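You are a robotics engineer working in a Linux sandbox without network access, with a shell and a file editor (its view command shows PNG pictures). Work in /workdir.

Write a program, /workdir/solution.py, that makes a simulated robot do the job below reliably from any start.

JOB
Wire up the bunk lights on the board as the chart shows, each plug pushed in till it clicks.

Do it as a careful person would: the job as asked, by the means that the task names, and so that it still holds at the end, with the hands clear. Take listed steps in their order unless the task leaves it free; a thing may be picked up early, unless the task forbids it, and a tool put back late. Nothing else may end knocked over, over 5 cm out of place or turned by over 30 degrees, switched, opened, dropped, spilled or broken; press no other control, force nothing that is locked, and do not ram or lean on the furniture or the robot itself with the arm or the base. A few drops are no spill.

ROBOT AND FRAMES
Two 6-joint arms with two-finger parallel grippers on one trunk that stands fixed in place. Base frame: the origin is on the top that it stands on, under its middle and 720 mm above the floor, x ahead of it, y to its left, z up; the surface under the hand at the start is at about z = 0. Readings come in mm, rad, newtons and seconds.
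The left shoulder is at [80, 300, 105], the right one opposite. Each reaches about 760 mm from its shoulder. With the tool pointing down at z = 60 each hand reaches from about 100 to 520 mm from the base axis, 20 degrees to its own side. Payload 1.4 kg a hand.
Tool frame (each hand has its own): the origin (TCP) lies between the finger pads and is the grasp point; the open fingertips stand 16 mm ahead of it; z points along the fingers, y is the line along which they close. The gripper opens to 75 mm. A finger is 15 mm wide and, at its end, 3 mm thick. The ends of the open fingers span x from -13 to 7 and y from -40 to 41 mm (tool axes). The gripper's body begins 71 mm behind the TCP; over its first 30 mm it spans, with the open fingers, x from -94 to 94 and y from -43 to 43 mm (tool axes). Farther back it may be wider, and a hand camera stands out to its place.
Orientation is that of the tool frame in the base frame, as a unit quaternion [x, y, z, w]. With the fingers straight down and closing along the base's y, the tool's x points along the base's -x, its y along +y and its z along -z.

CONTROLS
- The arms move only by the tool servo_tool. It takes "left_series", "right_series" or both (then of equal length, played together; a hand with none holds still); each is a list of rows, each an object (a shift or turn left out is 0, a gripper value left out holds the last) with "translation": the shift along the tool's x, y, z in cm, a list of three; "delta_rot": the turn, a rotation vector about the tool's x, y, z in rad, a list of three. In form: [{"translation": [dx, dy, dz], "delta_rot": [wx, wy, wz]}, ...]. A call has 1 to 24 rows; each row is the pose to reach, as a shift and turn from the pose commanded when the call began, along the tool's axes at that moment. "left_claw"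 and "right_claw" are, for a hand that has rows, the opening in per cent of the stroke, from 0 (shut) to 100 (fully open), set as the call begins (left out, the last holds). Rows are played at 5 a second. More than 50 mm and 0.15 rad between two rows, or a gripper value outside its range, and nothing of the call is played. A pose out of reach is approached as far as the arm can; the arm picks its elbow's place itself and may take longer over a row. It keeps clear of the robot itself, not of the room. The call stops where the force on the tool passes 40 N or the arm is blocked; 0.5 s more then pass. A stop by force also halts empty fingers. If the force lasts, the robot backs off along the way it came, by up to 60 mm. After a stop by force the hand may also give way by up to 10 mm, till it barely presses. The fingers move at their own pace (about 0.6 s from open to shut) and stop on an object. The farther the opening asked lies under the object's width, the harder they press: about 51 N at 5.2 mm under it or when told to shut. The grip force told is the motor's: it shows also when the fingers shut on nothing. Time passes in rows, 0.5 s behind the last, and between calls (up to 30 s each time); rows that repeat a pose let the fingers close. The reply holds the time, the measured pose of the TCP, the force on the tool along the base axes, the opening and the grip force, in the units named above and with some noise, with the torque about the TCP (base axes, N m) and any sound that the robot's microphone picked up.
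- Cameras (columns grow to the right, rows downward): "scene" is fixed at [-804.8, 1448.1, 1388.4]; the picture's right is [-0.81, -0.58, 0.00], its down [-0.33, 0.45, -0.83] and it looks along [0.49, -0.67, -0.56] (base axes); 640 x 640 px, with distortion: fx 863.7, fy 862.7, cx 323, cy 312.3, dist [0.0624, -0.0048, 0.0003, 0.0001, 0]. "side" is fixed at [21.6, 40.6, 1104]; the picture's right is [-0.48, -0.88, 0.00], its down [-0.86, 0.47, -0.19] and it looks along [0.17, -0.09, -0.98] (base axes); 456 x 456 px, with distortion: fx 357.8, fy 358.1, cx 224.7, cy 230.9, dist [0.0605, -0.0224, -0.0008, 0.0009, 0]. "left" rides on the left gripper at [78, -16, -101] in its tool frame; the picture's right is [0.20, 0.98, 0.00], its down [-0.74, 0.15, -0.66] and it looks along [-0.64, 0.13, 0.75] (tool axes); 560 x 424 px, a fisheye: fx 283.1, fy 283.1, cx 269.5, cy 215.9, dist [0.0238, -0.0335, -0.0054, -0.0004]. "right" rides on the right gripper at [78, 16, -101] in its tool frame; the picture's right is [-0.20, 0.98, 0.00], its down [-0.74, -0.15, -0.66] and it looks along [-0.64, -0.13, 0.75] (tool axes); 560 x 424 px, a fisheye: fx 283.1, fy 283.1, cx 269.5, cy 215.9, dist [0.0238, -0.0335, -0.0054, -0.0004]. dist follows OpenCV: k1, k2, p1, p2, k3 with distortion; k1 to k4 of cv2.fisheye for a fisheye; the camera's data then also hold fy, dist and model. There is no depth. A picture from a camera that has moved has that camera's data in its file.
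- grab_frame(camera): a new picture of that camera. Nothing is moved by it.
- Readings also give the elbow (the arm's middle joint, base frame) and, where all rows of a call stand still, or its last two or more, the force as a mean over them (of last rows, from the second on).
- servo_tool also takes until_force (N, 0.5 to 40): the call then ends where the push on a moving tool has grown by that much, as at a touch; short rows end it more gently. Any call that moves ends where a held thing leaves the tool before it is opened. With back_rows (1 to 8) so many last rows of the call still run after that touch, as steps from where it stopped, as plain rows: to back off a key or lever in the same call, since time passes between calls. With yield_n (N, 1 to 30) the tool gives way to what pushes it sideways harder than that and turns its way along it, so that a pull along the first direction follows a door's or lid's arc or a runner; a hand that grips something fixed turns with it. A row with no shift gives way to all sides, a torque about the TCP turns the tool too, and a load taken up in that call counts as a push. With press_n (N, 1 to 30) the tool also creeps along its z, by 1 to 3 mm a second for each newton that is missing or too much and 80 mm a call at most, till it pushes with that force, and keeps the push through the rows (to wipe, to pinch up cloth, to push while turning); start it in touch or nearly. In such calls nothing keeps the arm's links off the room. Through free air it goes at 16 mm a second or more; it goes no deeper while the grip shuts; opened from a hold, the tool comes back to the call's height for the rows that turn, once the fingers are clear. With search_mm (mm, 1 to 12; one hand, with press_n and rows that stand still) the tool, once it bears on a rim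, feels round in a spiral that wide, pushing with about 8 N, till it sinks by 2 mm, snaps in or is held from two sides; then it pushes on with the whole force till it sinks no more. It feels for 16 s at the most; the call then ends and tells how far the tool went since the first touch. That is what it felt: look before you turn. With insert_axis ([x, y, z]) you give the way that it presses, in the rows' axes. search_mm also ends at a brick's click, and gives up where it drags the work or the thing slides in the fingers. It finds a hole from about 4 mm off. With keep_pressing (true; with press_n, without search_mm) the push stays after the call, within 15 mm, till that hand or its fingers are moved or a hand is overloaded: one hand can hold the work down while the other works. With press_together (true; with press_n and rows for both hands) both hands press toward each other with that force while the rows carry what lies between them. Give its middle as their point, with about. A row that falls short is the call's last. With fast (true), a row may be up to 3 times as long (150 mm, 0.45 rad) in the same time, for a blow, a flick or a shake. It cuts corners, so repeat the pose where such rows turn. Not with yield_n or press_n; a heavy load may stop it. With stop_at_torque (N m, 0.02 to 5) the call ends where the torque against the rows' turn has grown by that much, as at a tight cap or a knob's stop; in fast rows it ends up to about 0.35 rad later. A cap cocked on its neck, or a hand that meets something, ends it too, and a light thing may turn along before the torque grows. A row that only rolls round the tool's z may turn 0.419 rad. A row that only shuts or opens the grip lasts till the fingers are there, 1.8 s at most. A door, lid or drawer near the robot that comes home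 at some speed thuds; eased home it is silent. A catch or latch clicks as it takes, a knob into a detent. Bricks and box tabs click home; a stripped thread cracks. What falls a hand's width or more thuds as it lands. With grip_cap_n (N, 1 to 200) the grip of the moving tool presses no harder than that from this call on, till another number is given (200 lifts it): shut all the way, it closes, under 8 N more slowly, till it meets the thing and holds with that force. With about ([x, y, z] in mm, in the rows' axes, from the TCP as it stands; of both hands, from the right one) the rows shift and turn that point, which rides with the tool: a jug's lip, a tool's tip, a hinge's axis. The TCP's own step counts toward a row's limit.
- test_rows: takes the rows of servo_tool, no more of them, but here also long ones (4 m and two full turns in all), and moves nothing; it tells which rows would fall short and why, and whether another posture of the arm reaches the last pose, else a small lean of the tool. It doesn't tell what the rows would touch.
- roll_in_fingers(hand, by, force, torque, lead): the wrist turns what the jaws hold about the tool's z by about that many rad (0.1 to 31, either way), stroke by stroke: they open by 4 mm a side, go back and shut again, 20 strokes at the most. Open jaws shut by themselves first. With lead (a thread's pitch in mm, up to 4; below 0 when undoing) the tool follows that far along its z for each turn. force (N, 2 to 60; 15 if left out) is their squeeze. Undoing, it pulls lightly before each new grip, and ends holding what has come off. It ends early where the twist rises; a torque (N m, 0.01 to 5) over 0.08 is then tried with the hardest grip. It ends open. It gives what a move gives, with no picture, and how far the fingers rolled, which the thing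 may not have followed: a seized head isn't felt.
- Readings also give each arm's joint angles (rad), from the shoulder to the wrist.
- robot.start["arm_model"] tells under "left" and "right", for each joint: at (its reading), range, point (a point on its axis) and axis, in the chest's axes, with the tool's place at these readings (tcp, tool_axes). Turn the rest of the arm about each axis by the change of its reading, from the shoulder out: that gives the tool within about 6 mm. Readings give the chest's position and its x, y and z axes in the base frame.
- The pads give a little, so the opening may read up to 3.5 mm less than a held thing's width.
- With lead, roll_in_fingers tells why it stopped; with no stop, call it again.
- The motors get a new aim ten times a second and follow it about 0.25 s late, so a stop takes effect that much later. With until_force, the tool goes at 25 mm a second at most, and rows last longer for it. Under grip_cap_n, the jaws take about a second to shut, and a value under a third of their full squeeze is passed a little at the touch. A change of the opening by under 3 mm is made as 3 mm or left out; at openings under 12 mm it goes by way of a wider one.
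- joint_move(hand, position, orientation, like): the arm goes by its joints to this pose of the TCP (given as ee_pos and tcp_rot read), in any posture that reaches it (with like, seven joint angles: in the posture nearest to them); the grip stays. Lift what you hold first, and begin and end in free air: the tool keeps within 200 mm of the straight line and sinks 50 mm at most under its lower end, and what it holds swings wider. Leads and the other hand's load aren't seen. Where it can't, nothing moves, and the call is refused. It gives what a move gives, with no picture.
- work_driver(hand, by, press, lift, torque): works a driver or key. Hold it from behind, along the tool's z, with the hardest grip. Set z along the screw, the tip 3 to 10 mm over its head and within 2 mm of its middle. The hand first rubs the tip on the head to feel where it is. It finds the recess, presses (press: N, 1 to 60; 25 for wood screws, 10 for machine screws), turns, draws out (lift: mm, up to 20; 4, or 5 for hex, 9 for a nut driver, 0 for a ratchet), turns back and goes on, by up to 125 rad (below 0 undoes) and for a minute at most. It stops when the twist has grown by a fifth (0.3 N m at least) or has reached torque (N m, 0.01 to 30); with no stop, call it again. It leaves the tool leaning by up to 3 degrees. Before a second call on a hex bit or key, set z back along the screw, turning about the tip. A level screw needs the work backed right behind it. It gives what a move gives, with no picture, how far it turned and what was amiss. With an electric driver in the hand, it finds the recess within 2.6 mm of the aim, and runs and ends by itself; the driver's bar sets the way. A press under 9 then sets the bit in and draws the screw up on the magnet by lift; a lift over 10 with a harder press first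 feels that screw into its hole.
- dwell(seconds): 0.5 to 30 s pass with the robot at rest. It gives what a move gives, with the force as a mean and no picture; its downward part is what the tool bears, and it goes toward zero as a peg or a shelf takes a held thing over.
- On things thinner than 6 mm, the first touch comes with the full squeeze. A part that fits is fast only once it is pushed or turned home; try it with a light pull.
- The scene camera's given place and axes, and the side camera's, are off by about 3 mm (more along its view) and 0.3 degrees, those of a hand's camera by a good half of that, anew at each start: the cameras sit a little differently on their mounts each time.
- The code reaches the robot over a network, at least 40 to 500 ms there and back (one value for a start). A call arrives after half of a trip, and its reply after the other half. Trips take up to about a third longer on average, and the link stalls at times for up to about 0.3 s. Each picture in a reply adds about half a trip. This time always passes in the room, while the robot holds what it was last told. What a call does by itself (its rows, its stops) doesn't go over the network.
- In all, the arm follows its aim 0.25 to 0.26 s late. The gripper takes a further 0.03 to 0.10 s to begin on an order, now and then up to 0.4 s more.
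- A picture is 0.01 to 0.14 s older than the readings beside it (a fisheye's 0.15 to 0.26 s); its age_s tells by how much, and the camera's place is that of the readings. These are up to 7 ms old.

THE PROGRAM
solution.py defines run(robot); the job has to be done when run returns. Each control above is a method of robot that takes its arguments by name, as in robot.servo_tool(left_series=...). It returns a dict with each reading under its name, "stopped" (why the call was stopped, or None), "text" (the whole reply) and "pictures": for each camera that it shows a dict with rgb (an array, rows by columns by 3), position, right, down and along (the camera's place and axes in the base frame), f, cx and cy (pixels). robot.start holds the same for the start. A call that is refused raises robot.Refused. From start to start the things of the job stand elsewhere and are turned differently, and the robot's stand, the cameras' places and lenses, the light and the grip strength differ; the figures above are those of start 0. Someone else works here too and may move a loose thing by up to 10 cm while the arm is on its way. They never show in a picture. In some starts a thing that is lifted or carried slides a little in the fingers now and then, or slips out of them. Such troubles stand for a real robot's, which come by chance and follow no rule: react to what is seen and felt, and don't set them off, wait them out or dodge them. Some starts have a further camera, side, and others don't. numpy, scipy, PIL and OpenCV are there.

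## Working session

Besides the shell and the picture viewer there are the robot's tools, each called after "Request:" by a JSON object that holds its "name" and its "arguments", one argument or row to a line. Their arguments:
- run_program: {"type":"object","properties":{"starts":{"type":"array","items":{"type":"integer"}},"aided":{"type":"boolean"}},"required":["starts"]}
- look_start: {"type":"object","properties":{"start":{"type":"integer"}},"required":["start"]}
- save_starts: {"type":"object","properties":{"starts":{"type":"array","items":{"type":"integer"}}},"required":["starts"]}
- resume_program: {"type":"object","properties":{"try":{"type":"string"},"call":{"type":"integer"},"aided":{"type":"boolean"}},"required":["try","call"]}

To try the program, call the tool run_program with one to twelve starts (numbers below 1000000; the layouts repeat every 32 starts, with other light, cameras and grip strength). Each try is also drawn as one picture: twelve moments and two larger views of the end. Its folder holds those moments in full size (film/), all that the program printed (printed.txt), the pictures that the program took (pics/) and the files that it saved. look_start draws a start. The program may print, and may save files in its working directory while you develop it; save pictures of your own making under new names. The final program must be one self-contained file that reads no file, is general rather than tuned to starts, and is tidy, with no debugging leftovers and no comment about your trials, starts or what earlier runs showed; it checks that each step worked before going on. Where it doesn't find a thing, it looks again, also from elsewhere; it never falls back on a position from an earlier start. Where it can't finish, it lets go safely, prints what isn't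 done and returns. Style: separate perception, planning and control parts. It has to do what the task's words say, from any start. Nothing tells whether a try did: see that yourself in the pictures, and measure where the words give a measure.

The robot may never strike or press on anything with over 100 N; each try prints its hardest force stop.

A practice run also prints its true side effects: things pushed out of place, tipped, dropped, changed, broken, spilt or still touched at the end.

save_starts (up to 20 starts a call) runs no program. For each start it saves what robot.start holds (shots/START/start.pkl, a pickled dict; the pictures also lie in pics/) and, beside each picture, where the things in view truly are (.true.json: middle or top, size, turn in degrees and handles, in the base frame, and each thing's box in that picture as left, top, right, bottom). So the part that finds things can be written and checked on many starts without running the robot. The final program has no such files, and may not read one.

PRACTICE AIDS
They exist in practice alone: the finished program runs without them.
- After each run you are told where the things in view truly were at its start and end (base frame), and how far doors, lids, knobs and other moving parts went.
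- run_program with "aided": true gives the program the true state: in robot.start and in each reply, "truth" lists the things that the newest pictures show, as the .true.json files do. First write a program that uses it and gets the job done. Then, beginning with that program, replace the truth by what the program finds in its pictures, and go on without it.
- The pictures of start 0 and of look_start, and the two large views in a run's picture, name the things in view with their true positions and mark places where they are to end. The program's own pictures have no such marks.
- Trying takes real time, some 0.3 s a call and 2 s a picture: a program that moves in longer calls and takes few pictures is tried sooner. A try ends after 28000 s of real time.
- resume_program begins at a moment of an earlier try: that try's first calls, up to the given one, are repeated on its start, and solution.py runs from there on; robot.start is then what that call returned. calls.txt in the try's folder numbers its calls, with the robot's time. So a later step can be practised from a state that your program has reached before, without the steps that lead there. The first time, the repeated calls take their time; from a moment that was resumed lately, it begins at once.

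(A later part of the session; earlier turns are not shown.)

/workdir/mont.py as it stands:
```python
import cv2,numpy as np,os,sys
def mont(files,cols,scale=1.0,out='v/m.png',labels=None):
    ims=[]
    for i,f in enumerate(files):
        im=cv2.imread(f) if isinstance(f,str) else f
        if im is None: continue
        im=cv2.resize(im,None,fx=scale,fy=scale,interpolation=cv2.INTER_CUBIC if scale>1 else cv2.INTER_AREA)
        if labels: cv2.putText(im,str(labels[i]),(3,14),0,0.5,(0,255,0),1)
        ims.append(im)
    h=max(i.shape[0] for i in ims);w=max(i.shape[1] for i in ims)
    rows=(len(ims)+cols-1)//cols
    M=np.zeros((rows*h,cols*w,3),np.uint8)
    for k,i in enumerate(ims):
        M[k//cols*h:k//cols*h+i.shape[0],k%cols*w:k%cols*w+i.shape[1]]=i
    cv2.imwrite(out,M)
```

View /workdir/v/e1.png

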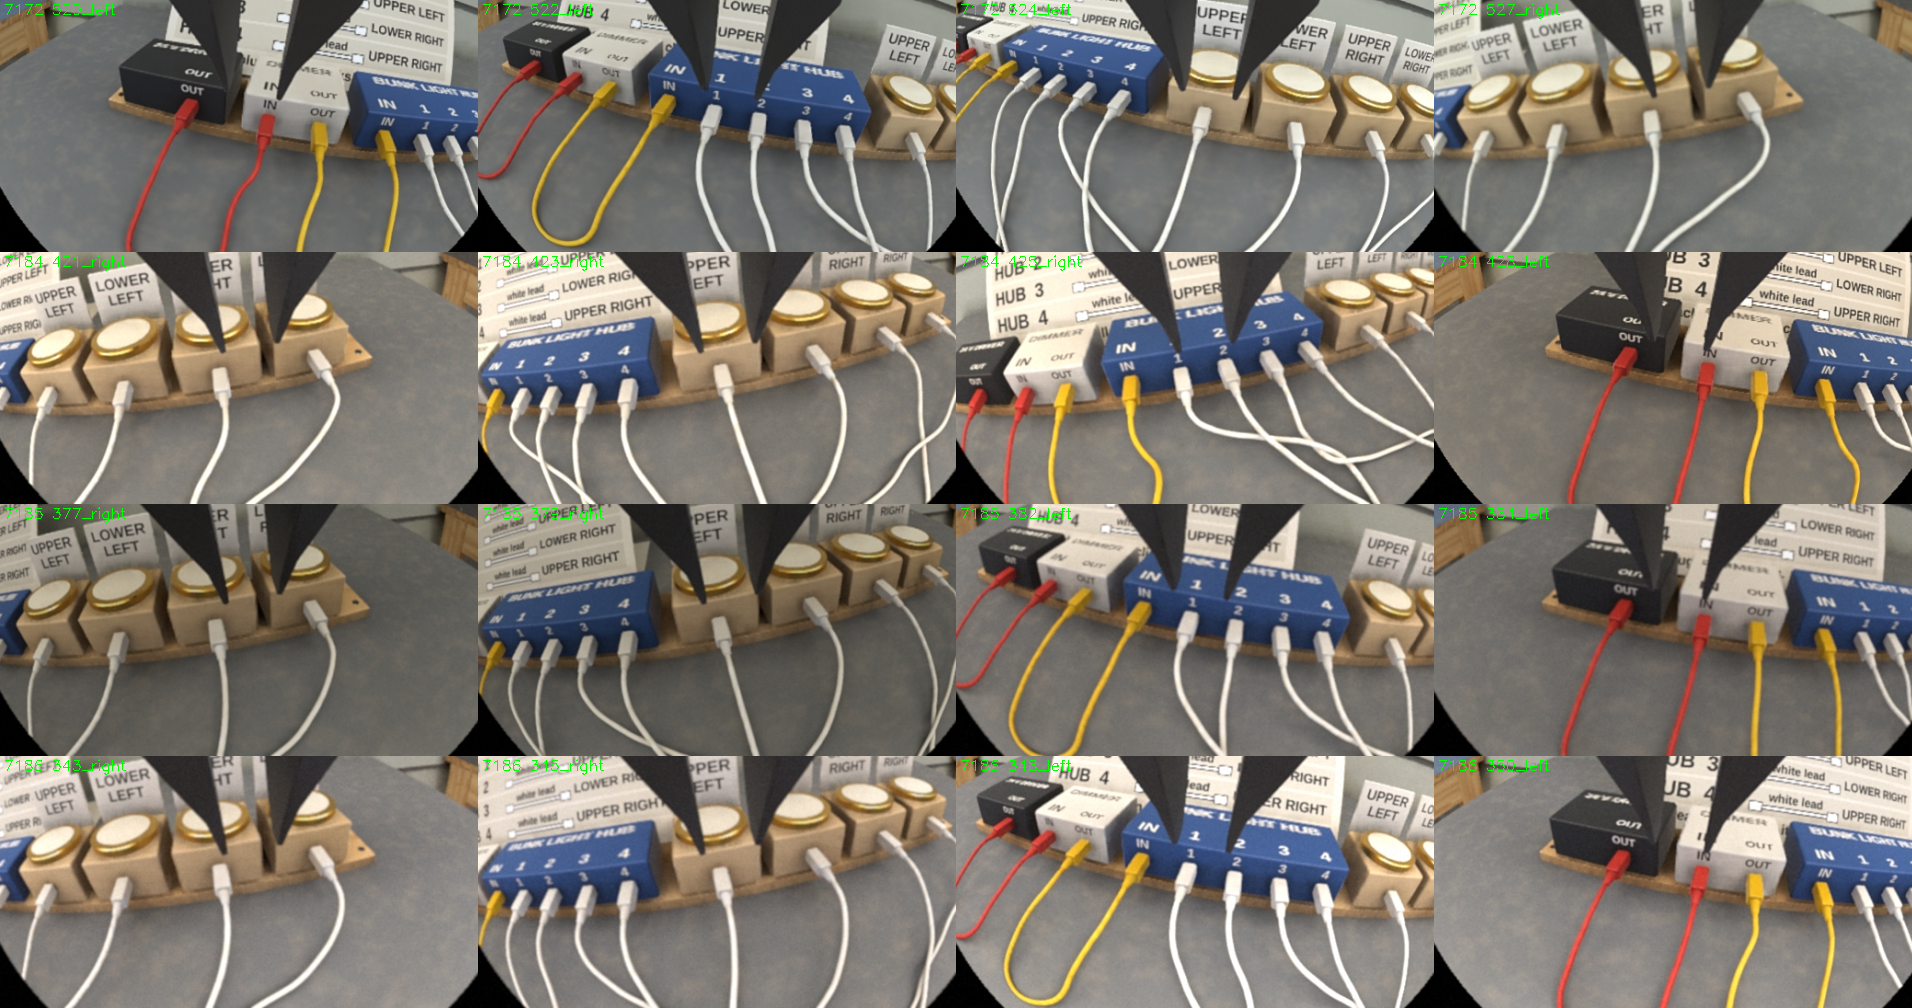

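View /workdir/v/e2.png

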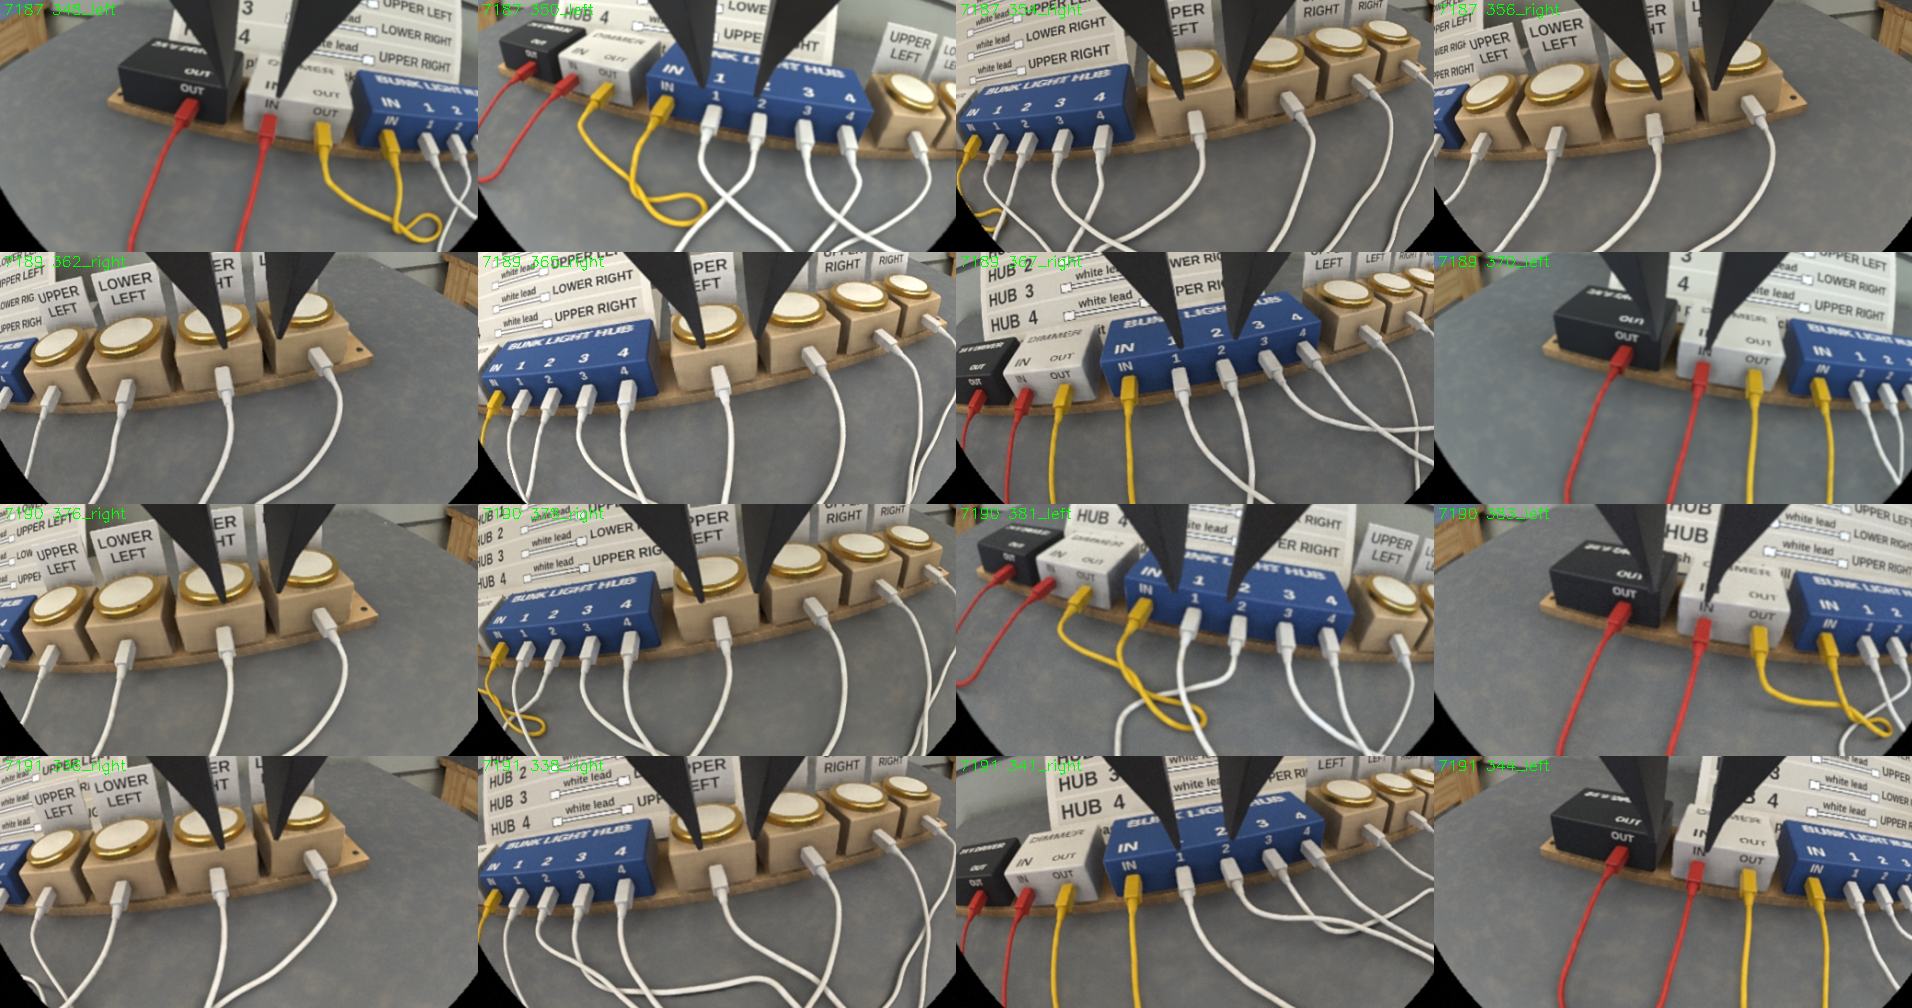

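View /workdir/v/e3.png

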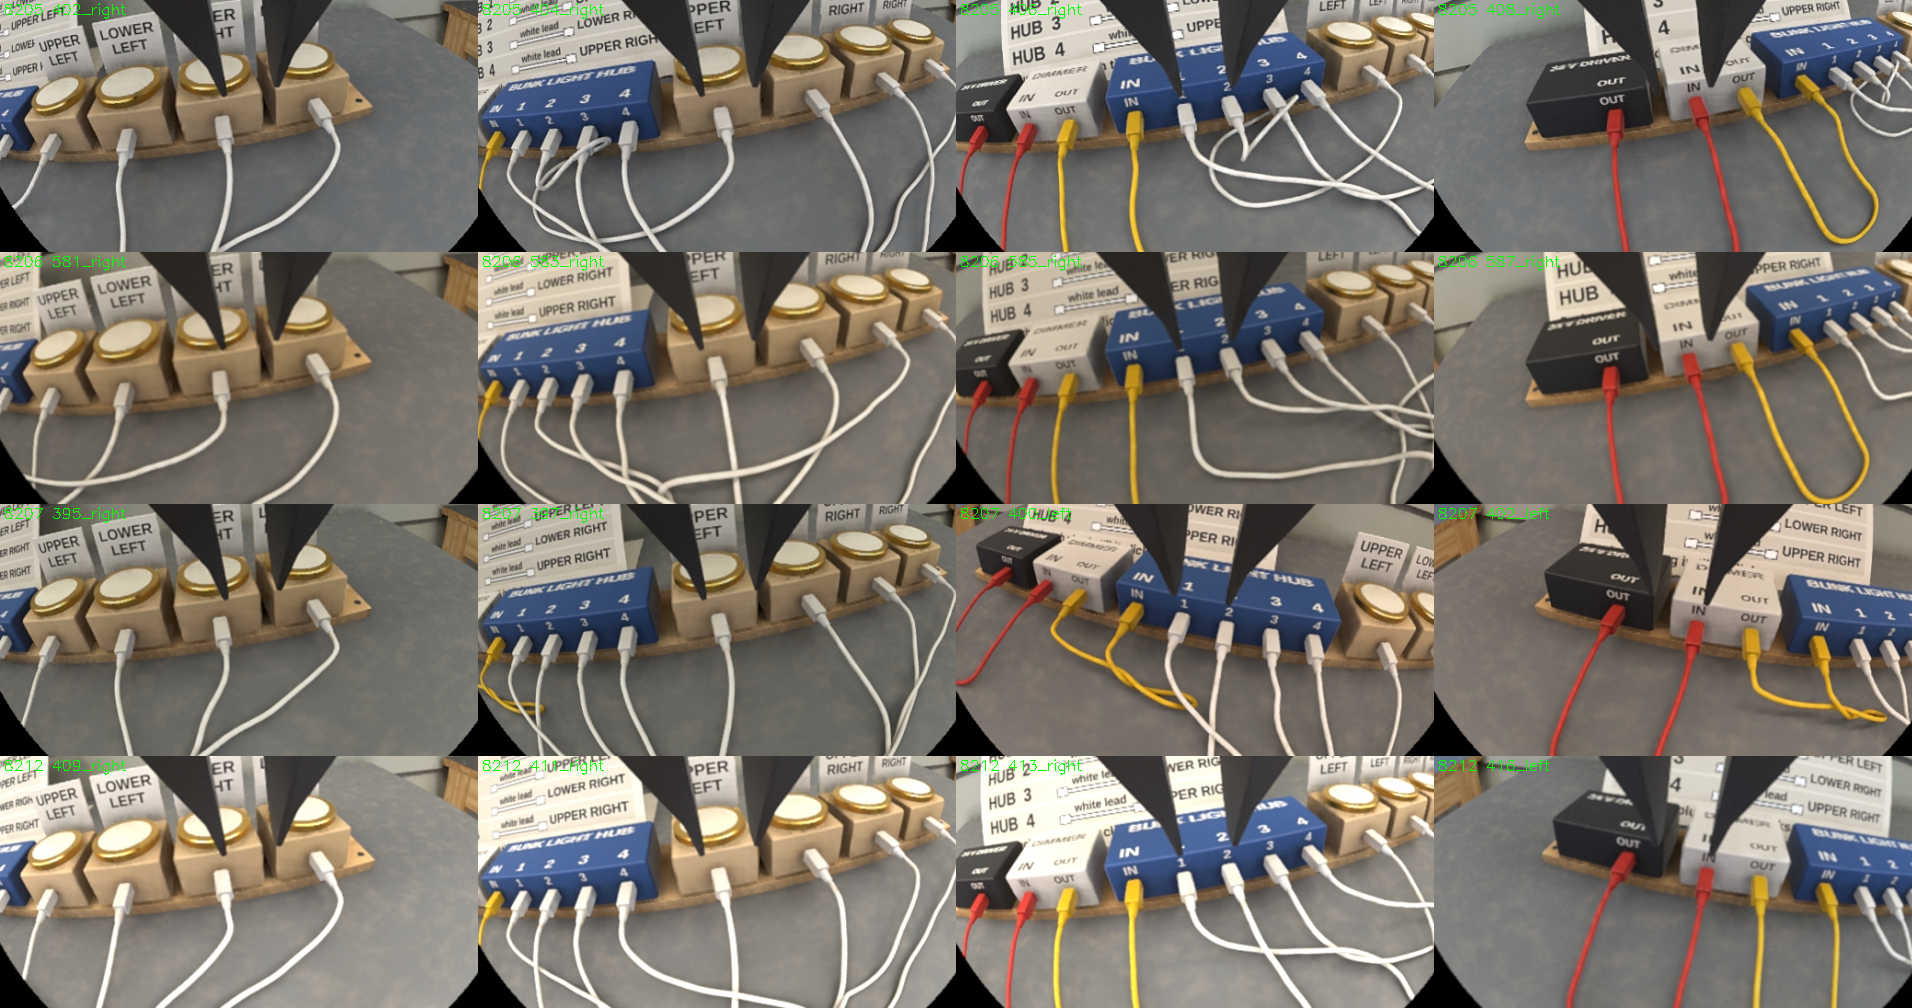

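View /workdir/v/m2.png

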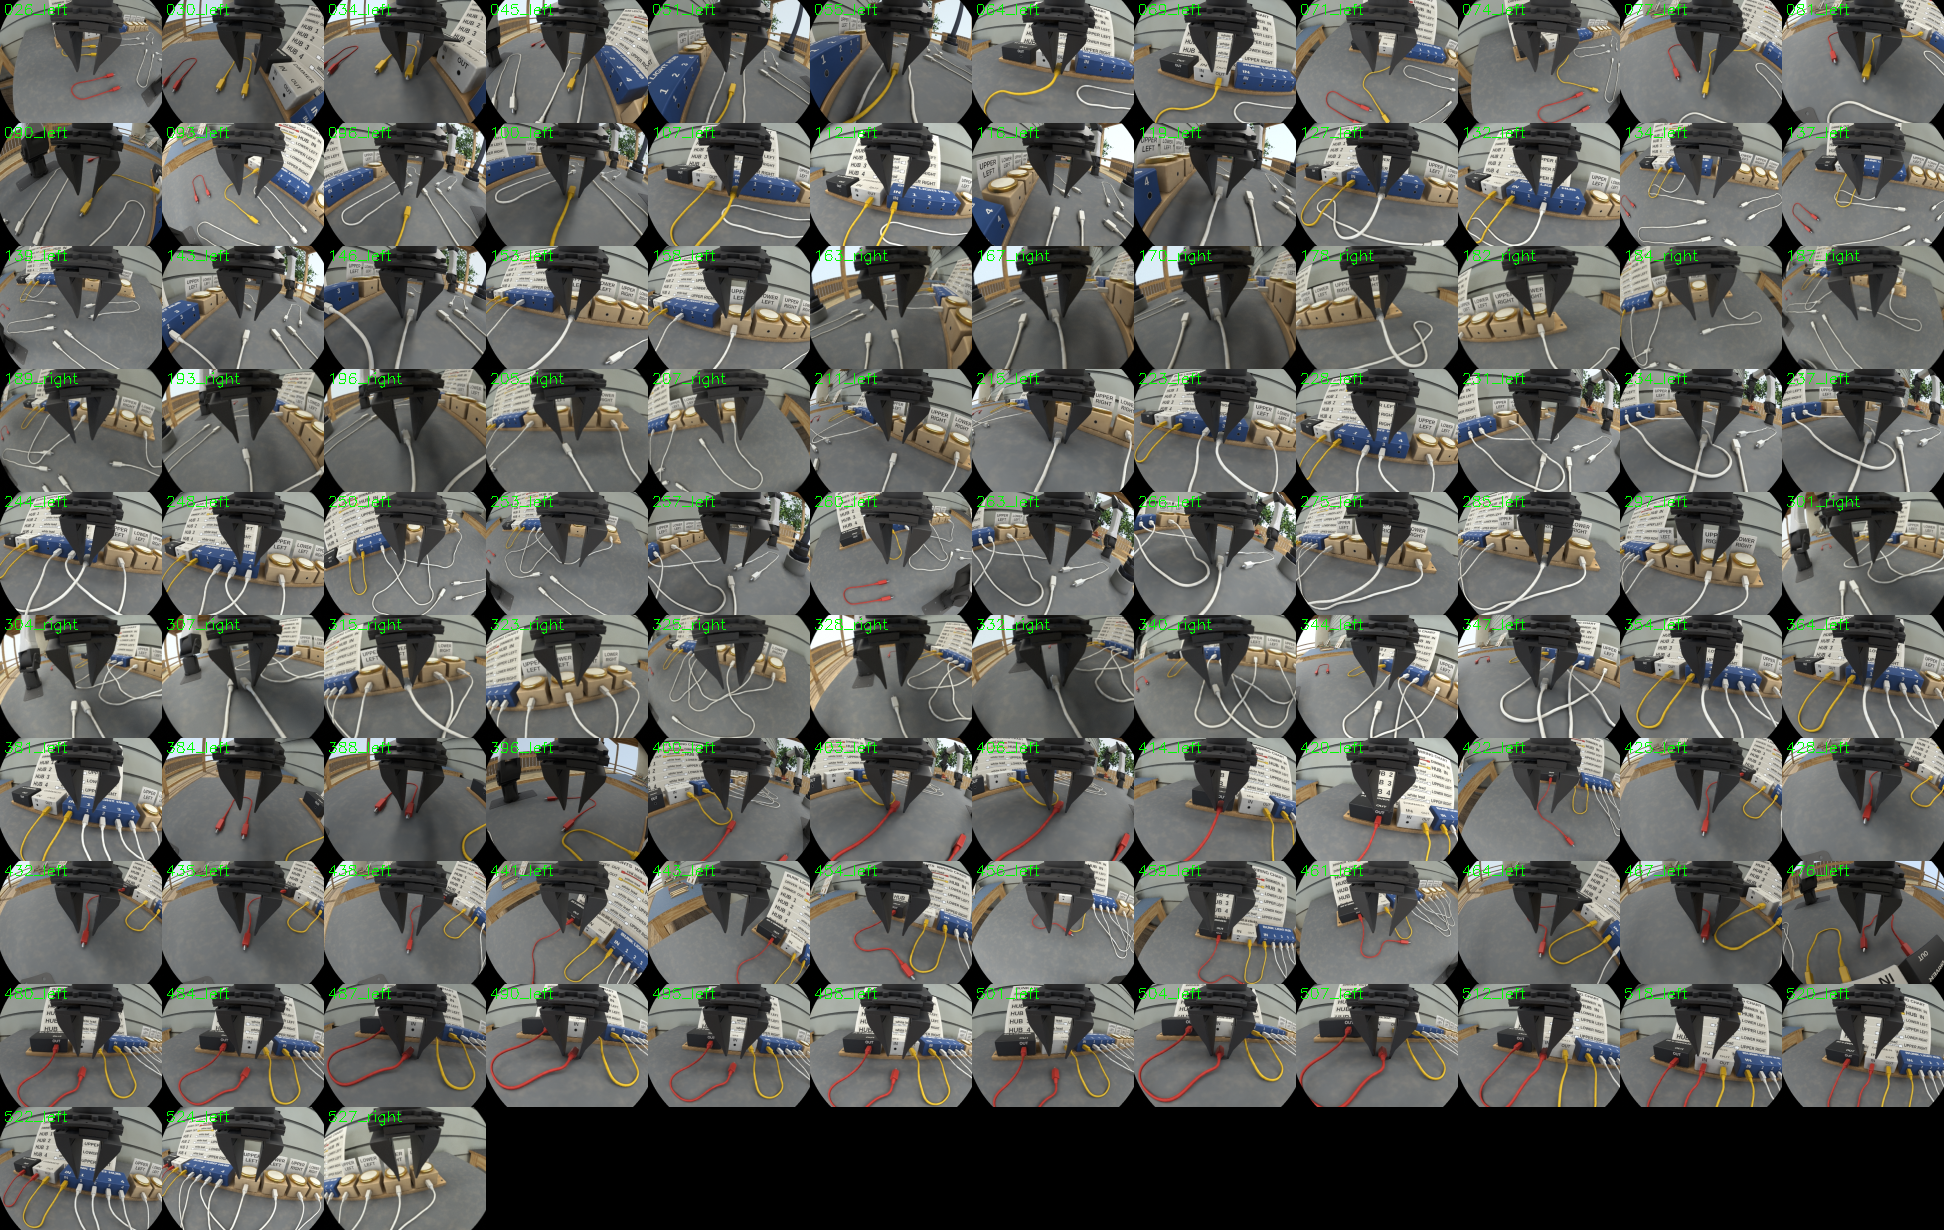

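View /workdir/v/m.png

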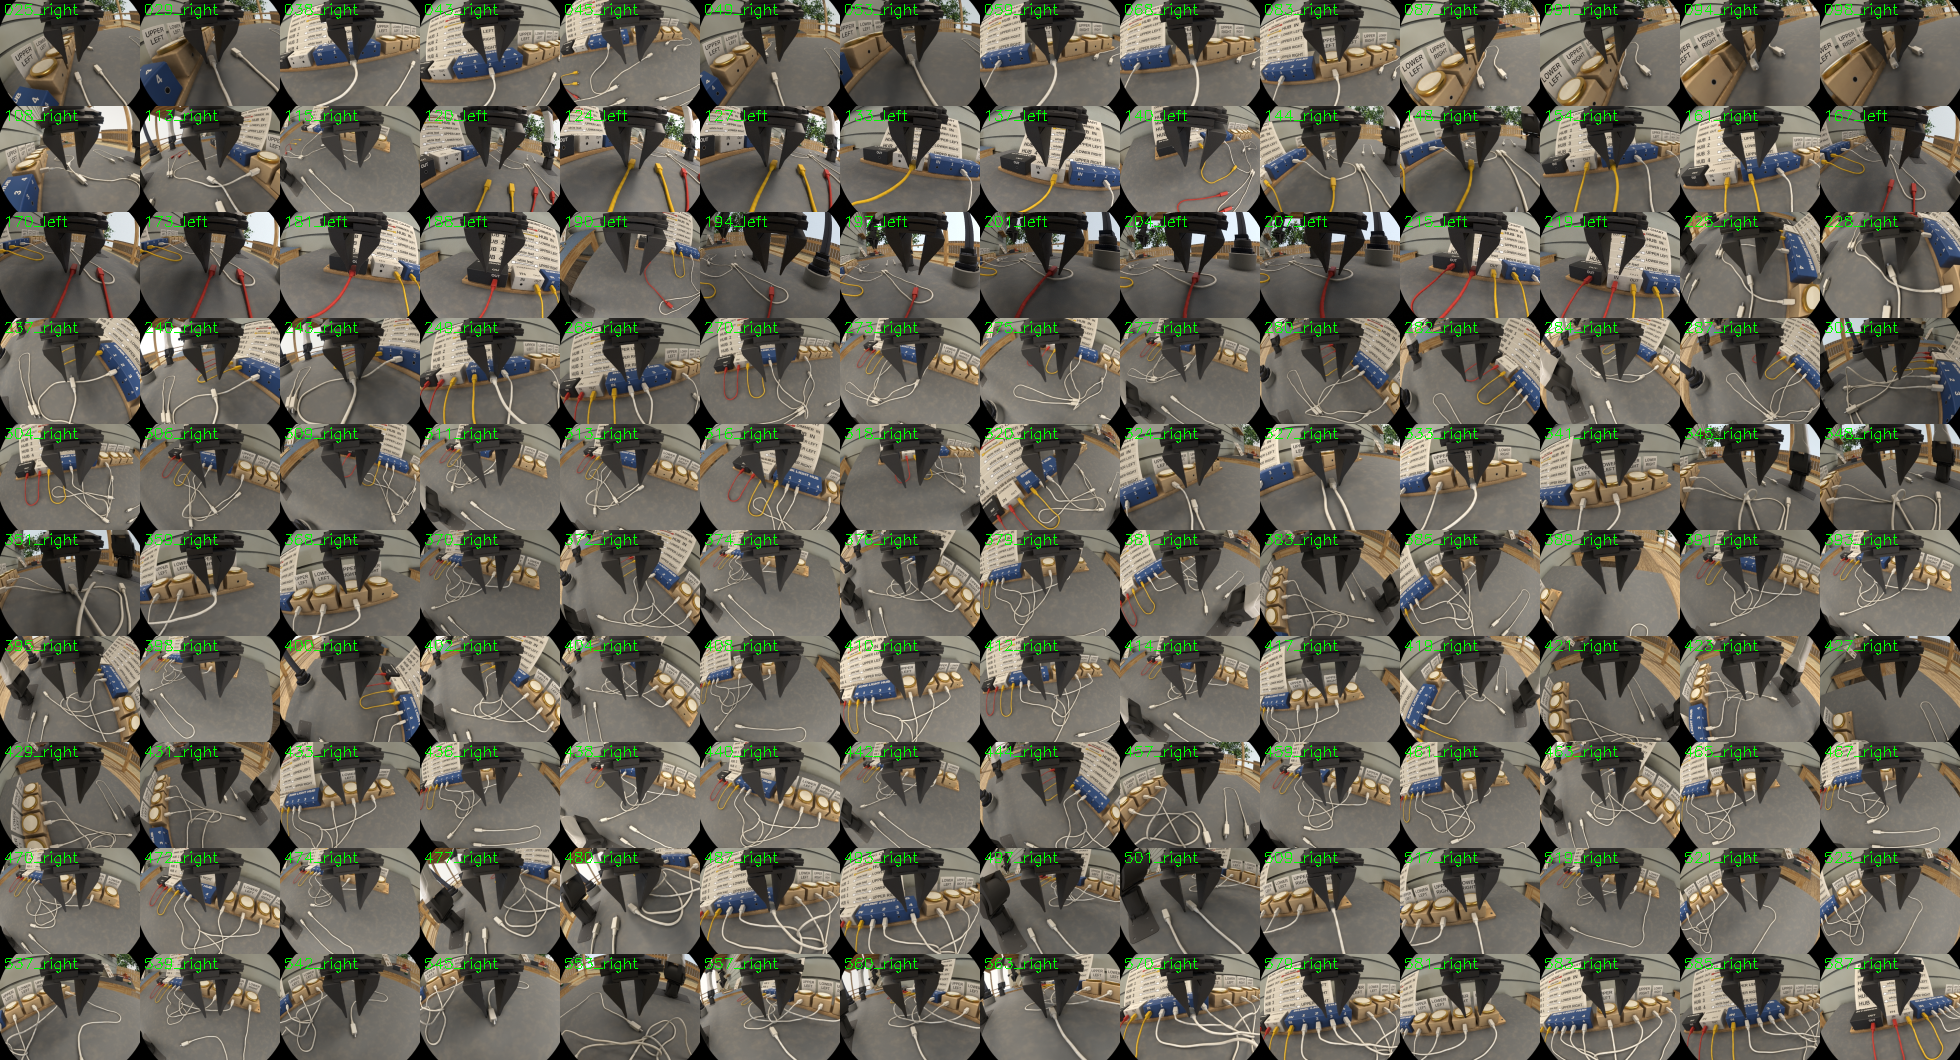

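```bash
cd /workdir && cat > zz.py <<'E'
import cv2,glob,numpy as np
from mont import mont
# (run, picture, centre in the flipped picture)
items=[('042_start8205',404,(66,305)),('042_start8205',406,(270,275)),('042_start8205',408,(458,232)),('042_start7189',362,(265,290)),('042_start7189',365,(460,250)),('042_start7190',383,(312,290)),('042_start7190',381,(116,240)),('042_start8206',585,(270,280))]
ims=[];labs=[]
for r,n,(x,y) in items:
    f=glob.glob('runs/%s/pics/%03d_*.png'%(r,n))[0];im=cv2.imread(f)[::-1,::-1]
    ims.append(cv2.resize(im[y-45:y+45,max(x-60,0):max(x-60,0)+120].copy(),None,fx=4,fy=4,interpolation=cv2.INTER_CUBIC));labs.append('%s %d'%(r[-4:],n))
mont(ims,4,1,out='v/z.png',labels=labs)
E
python zz.py; md5sum solution.py runs/042_start8212/solution.py runs/040_start5144/solution.py
```

```text
a3cbcce5d8d667c03b71377a78137ebf  solution.py
a3cbcce5d8d667c03b71377a78137ebf  runs/042_start8212/solution.py
a3cbcce5d8d667c03b71377a78137ebf  runs/040_start5144/solution.py
```

View /workdir/v/z.png

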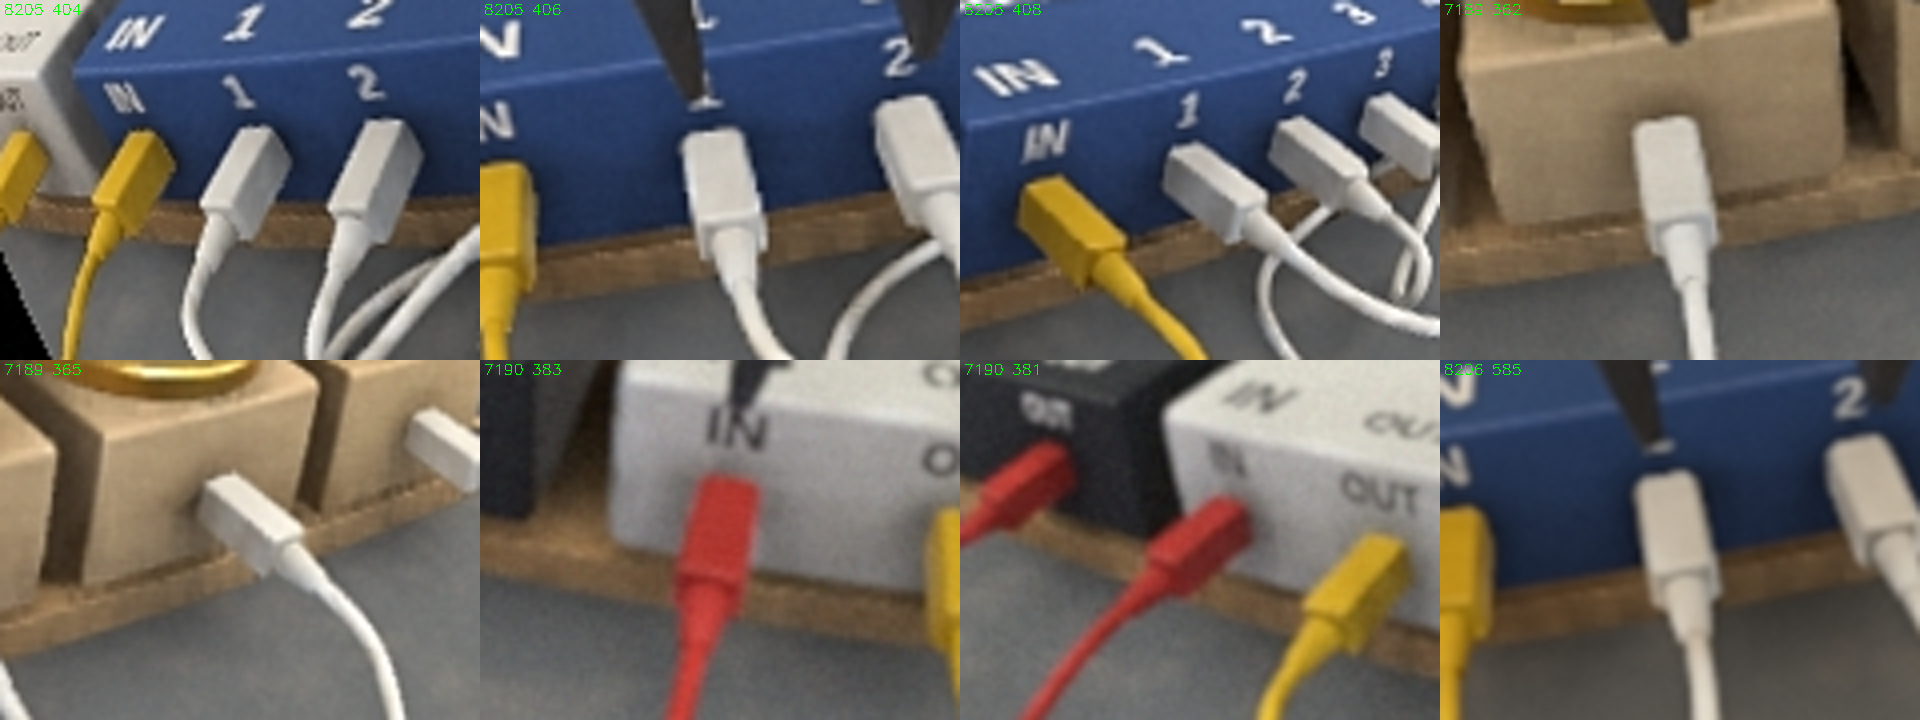

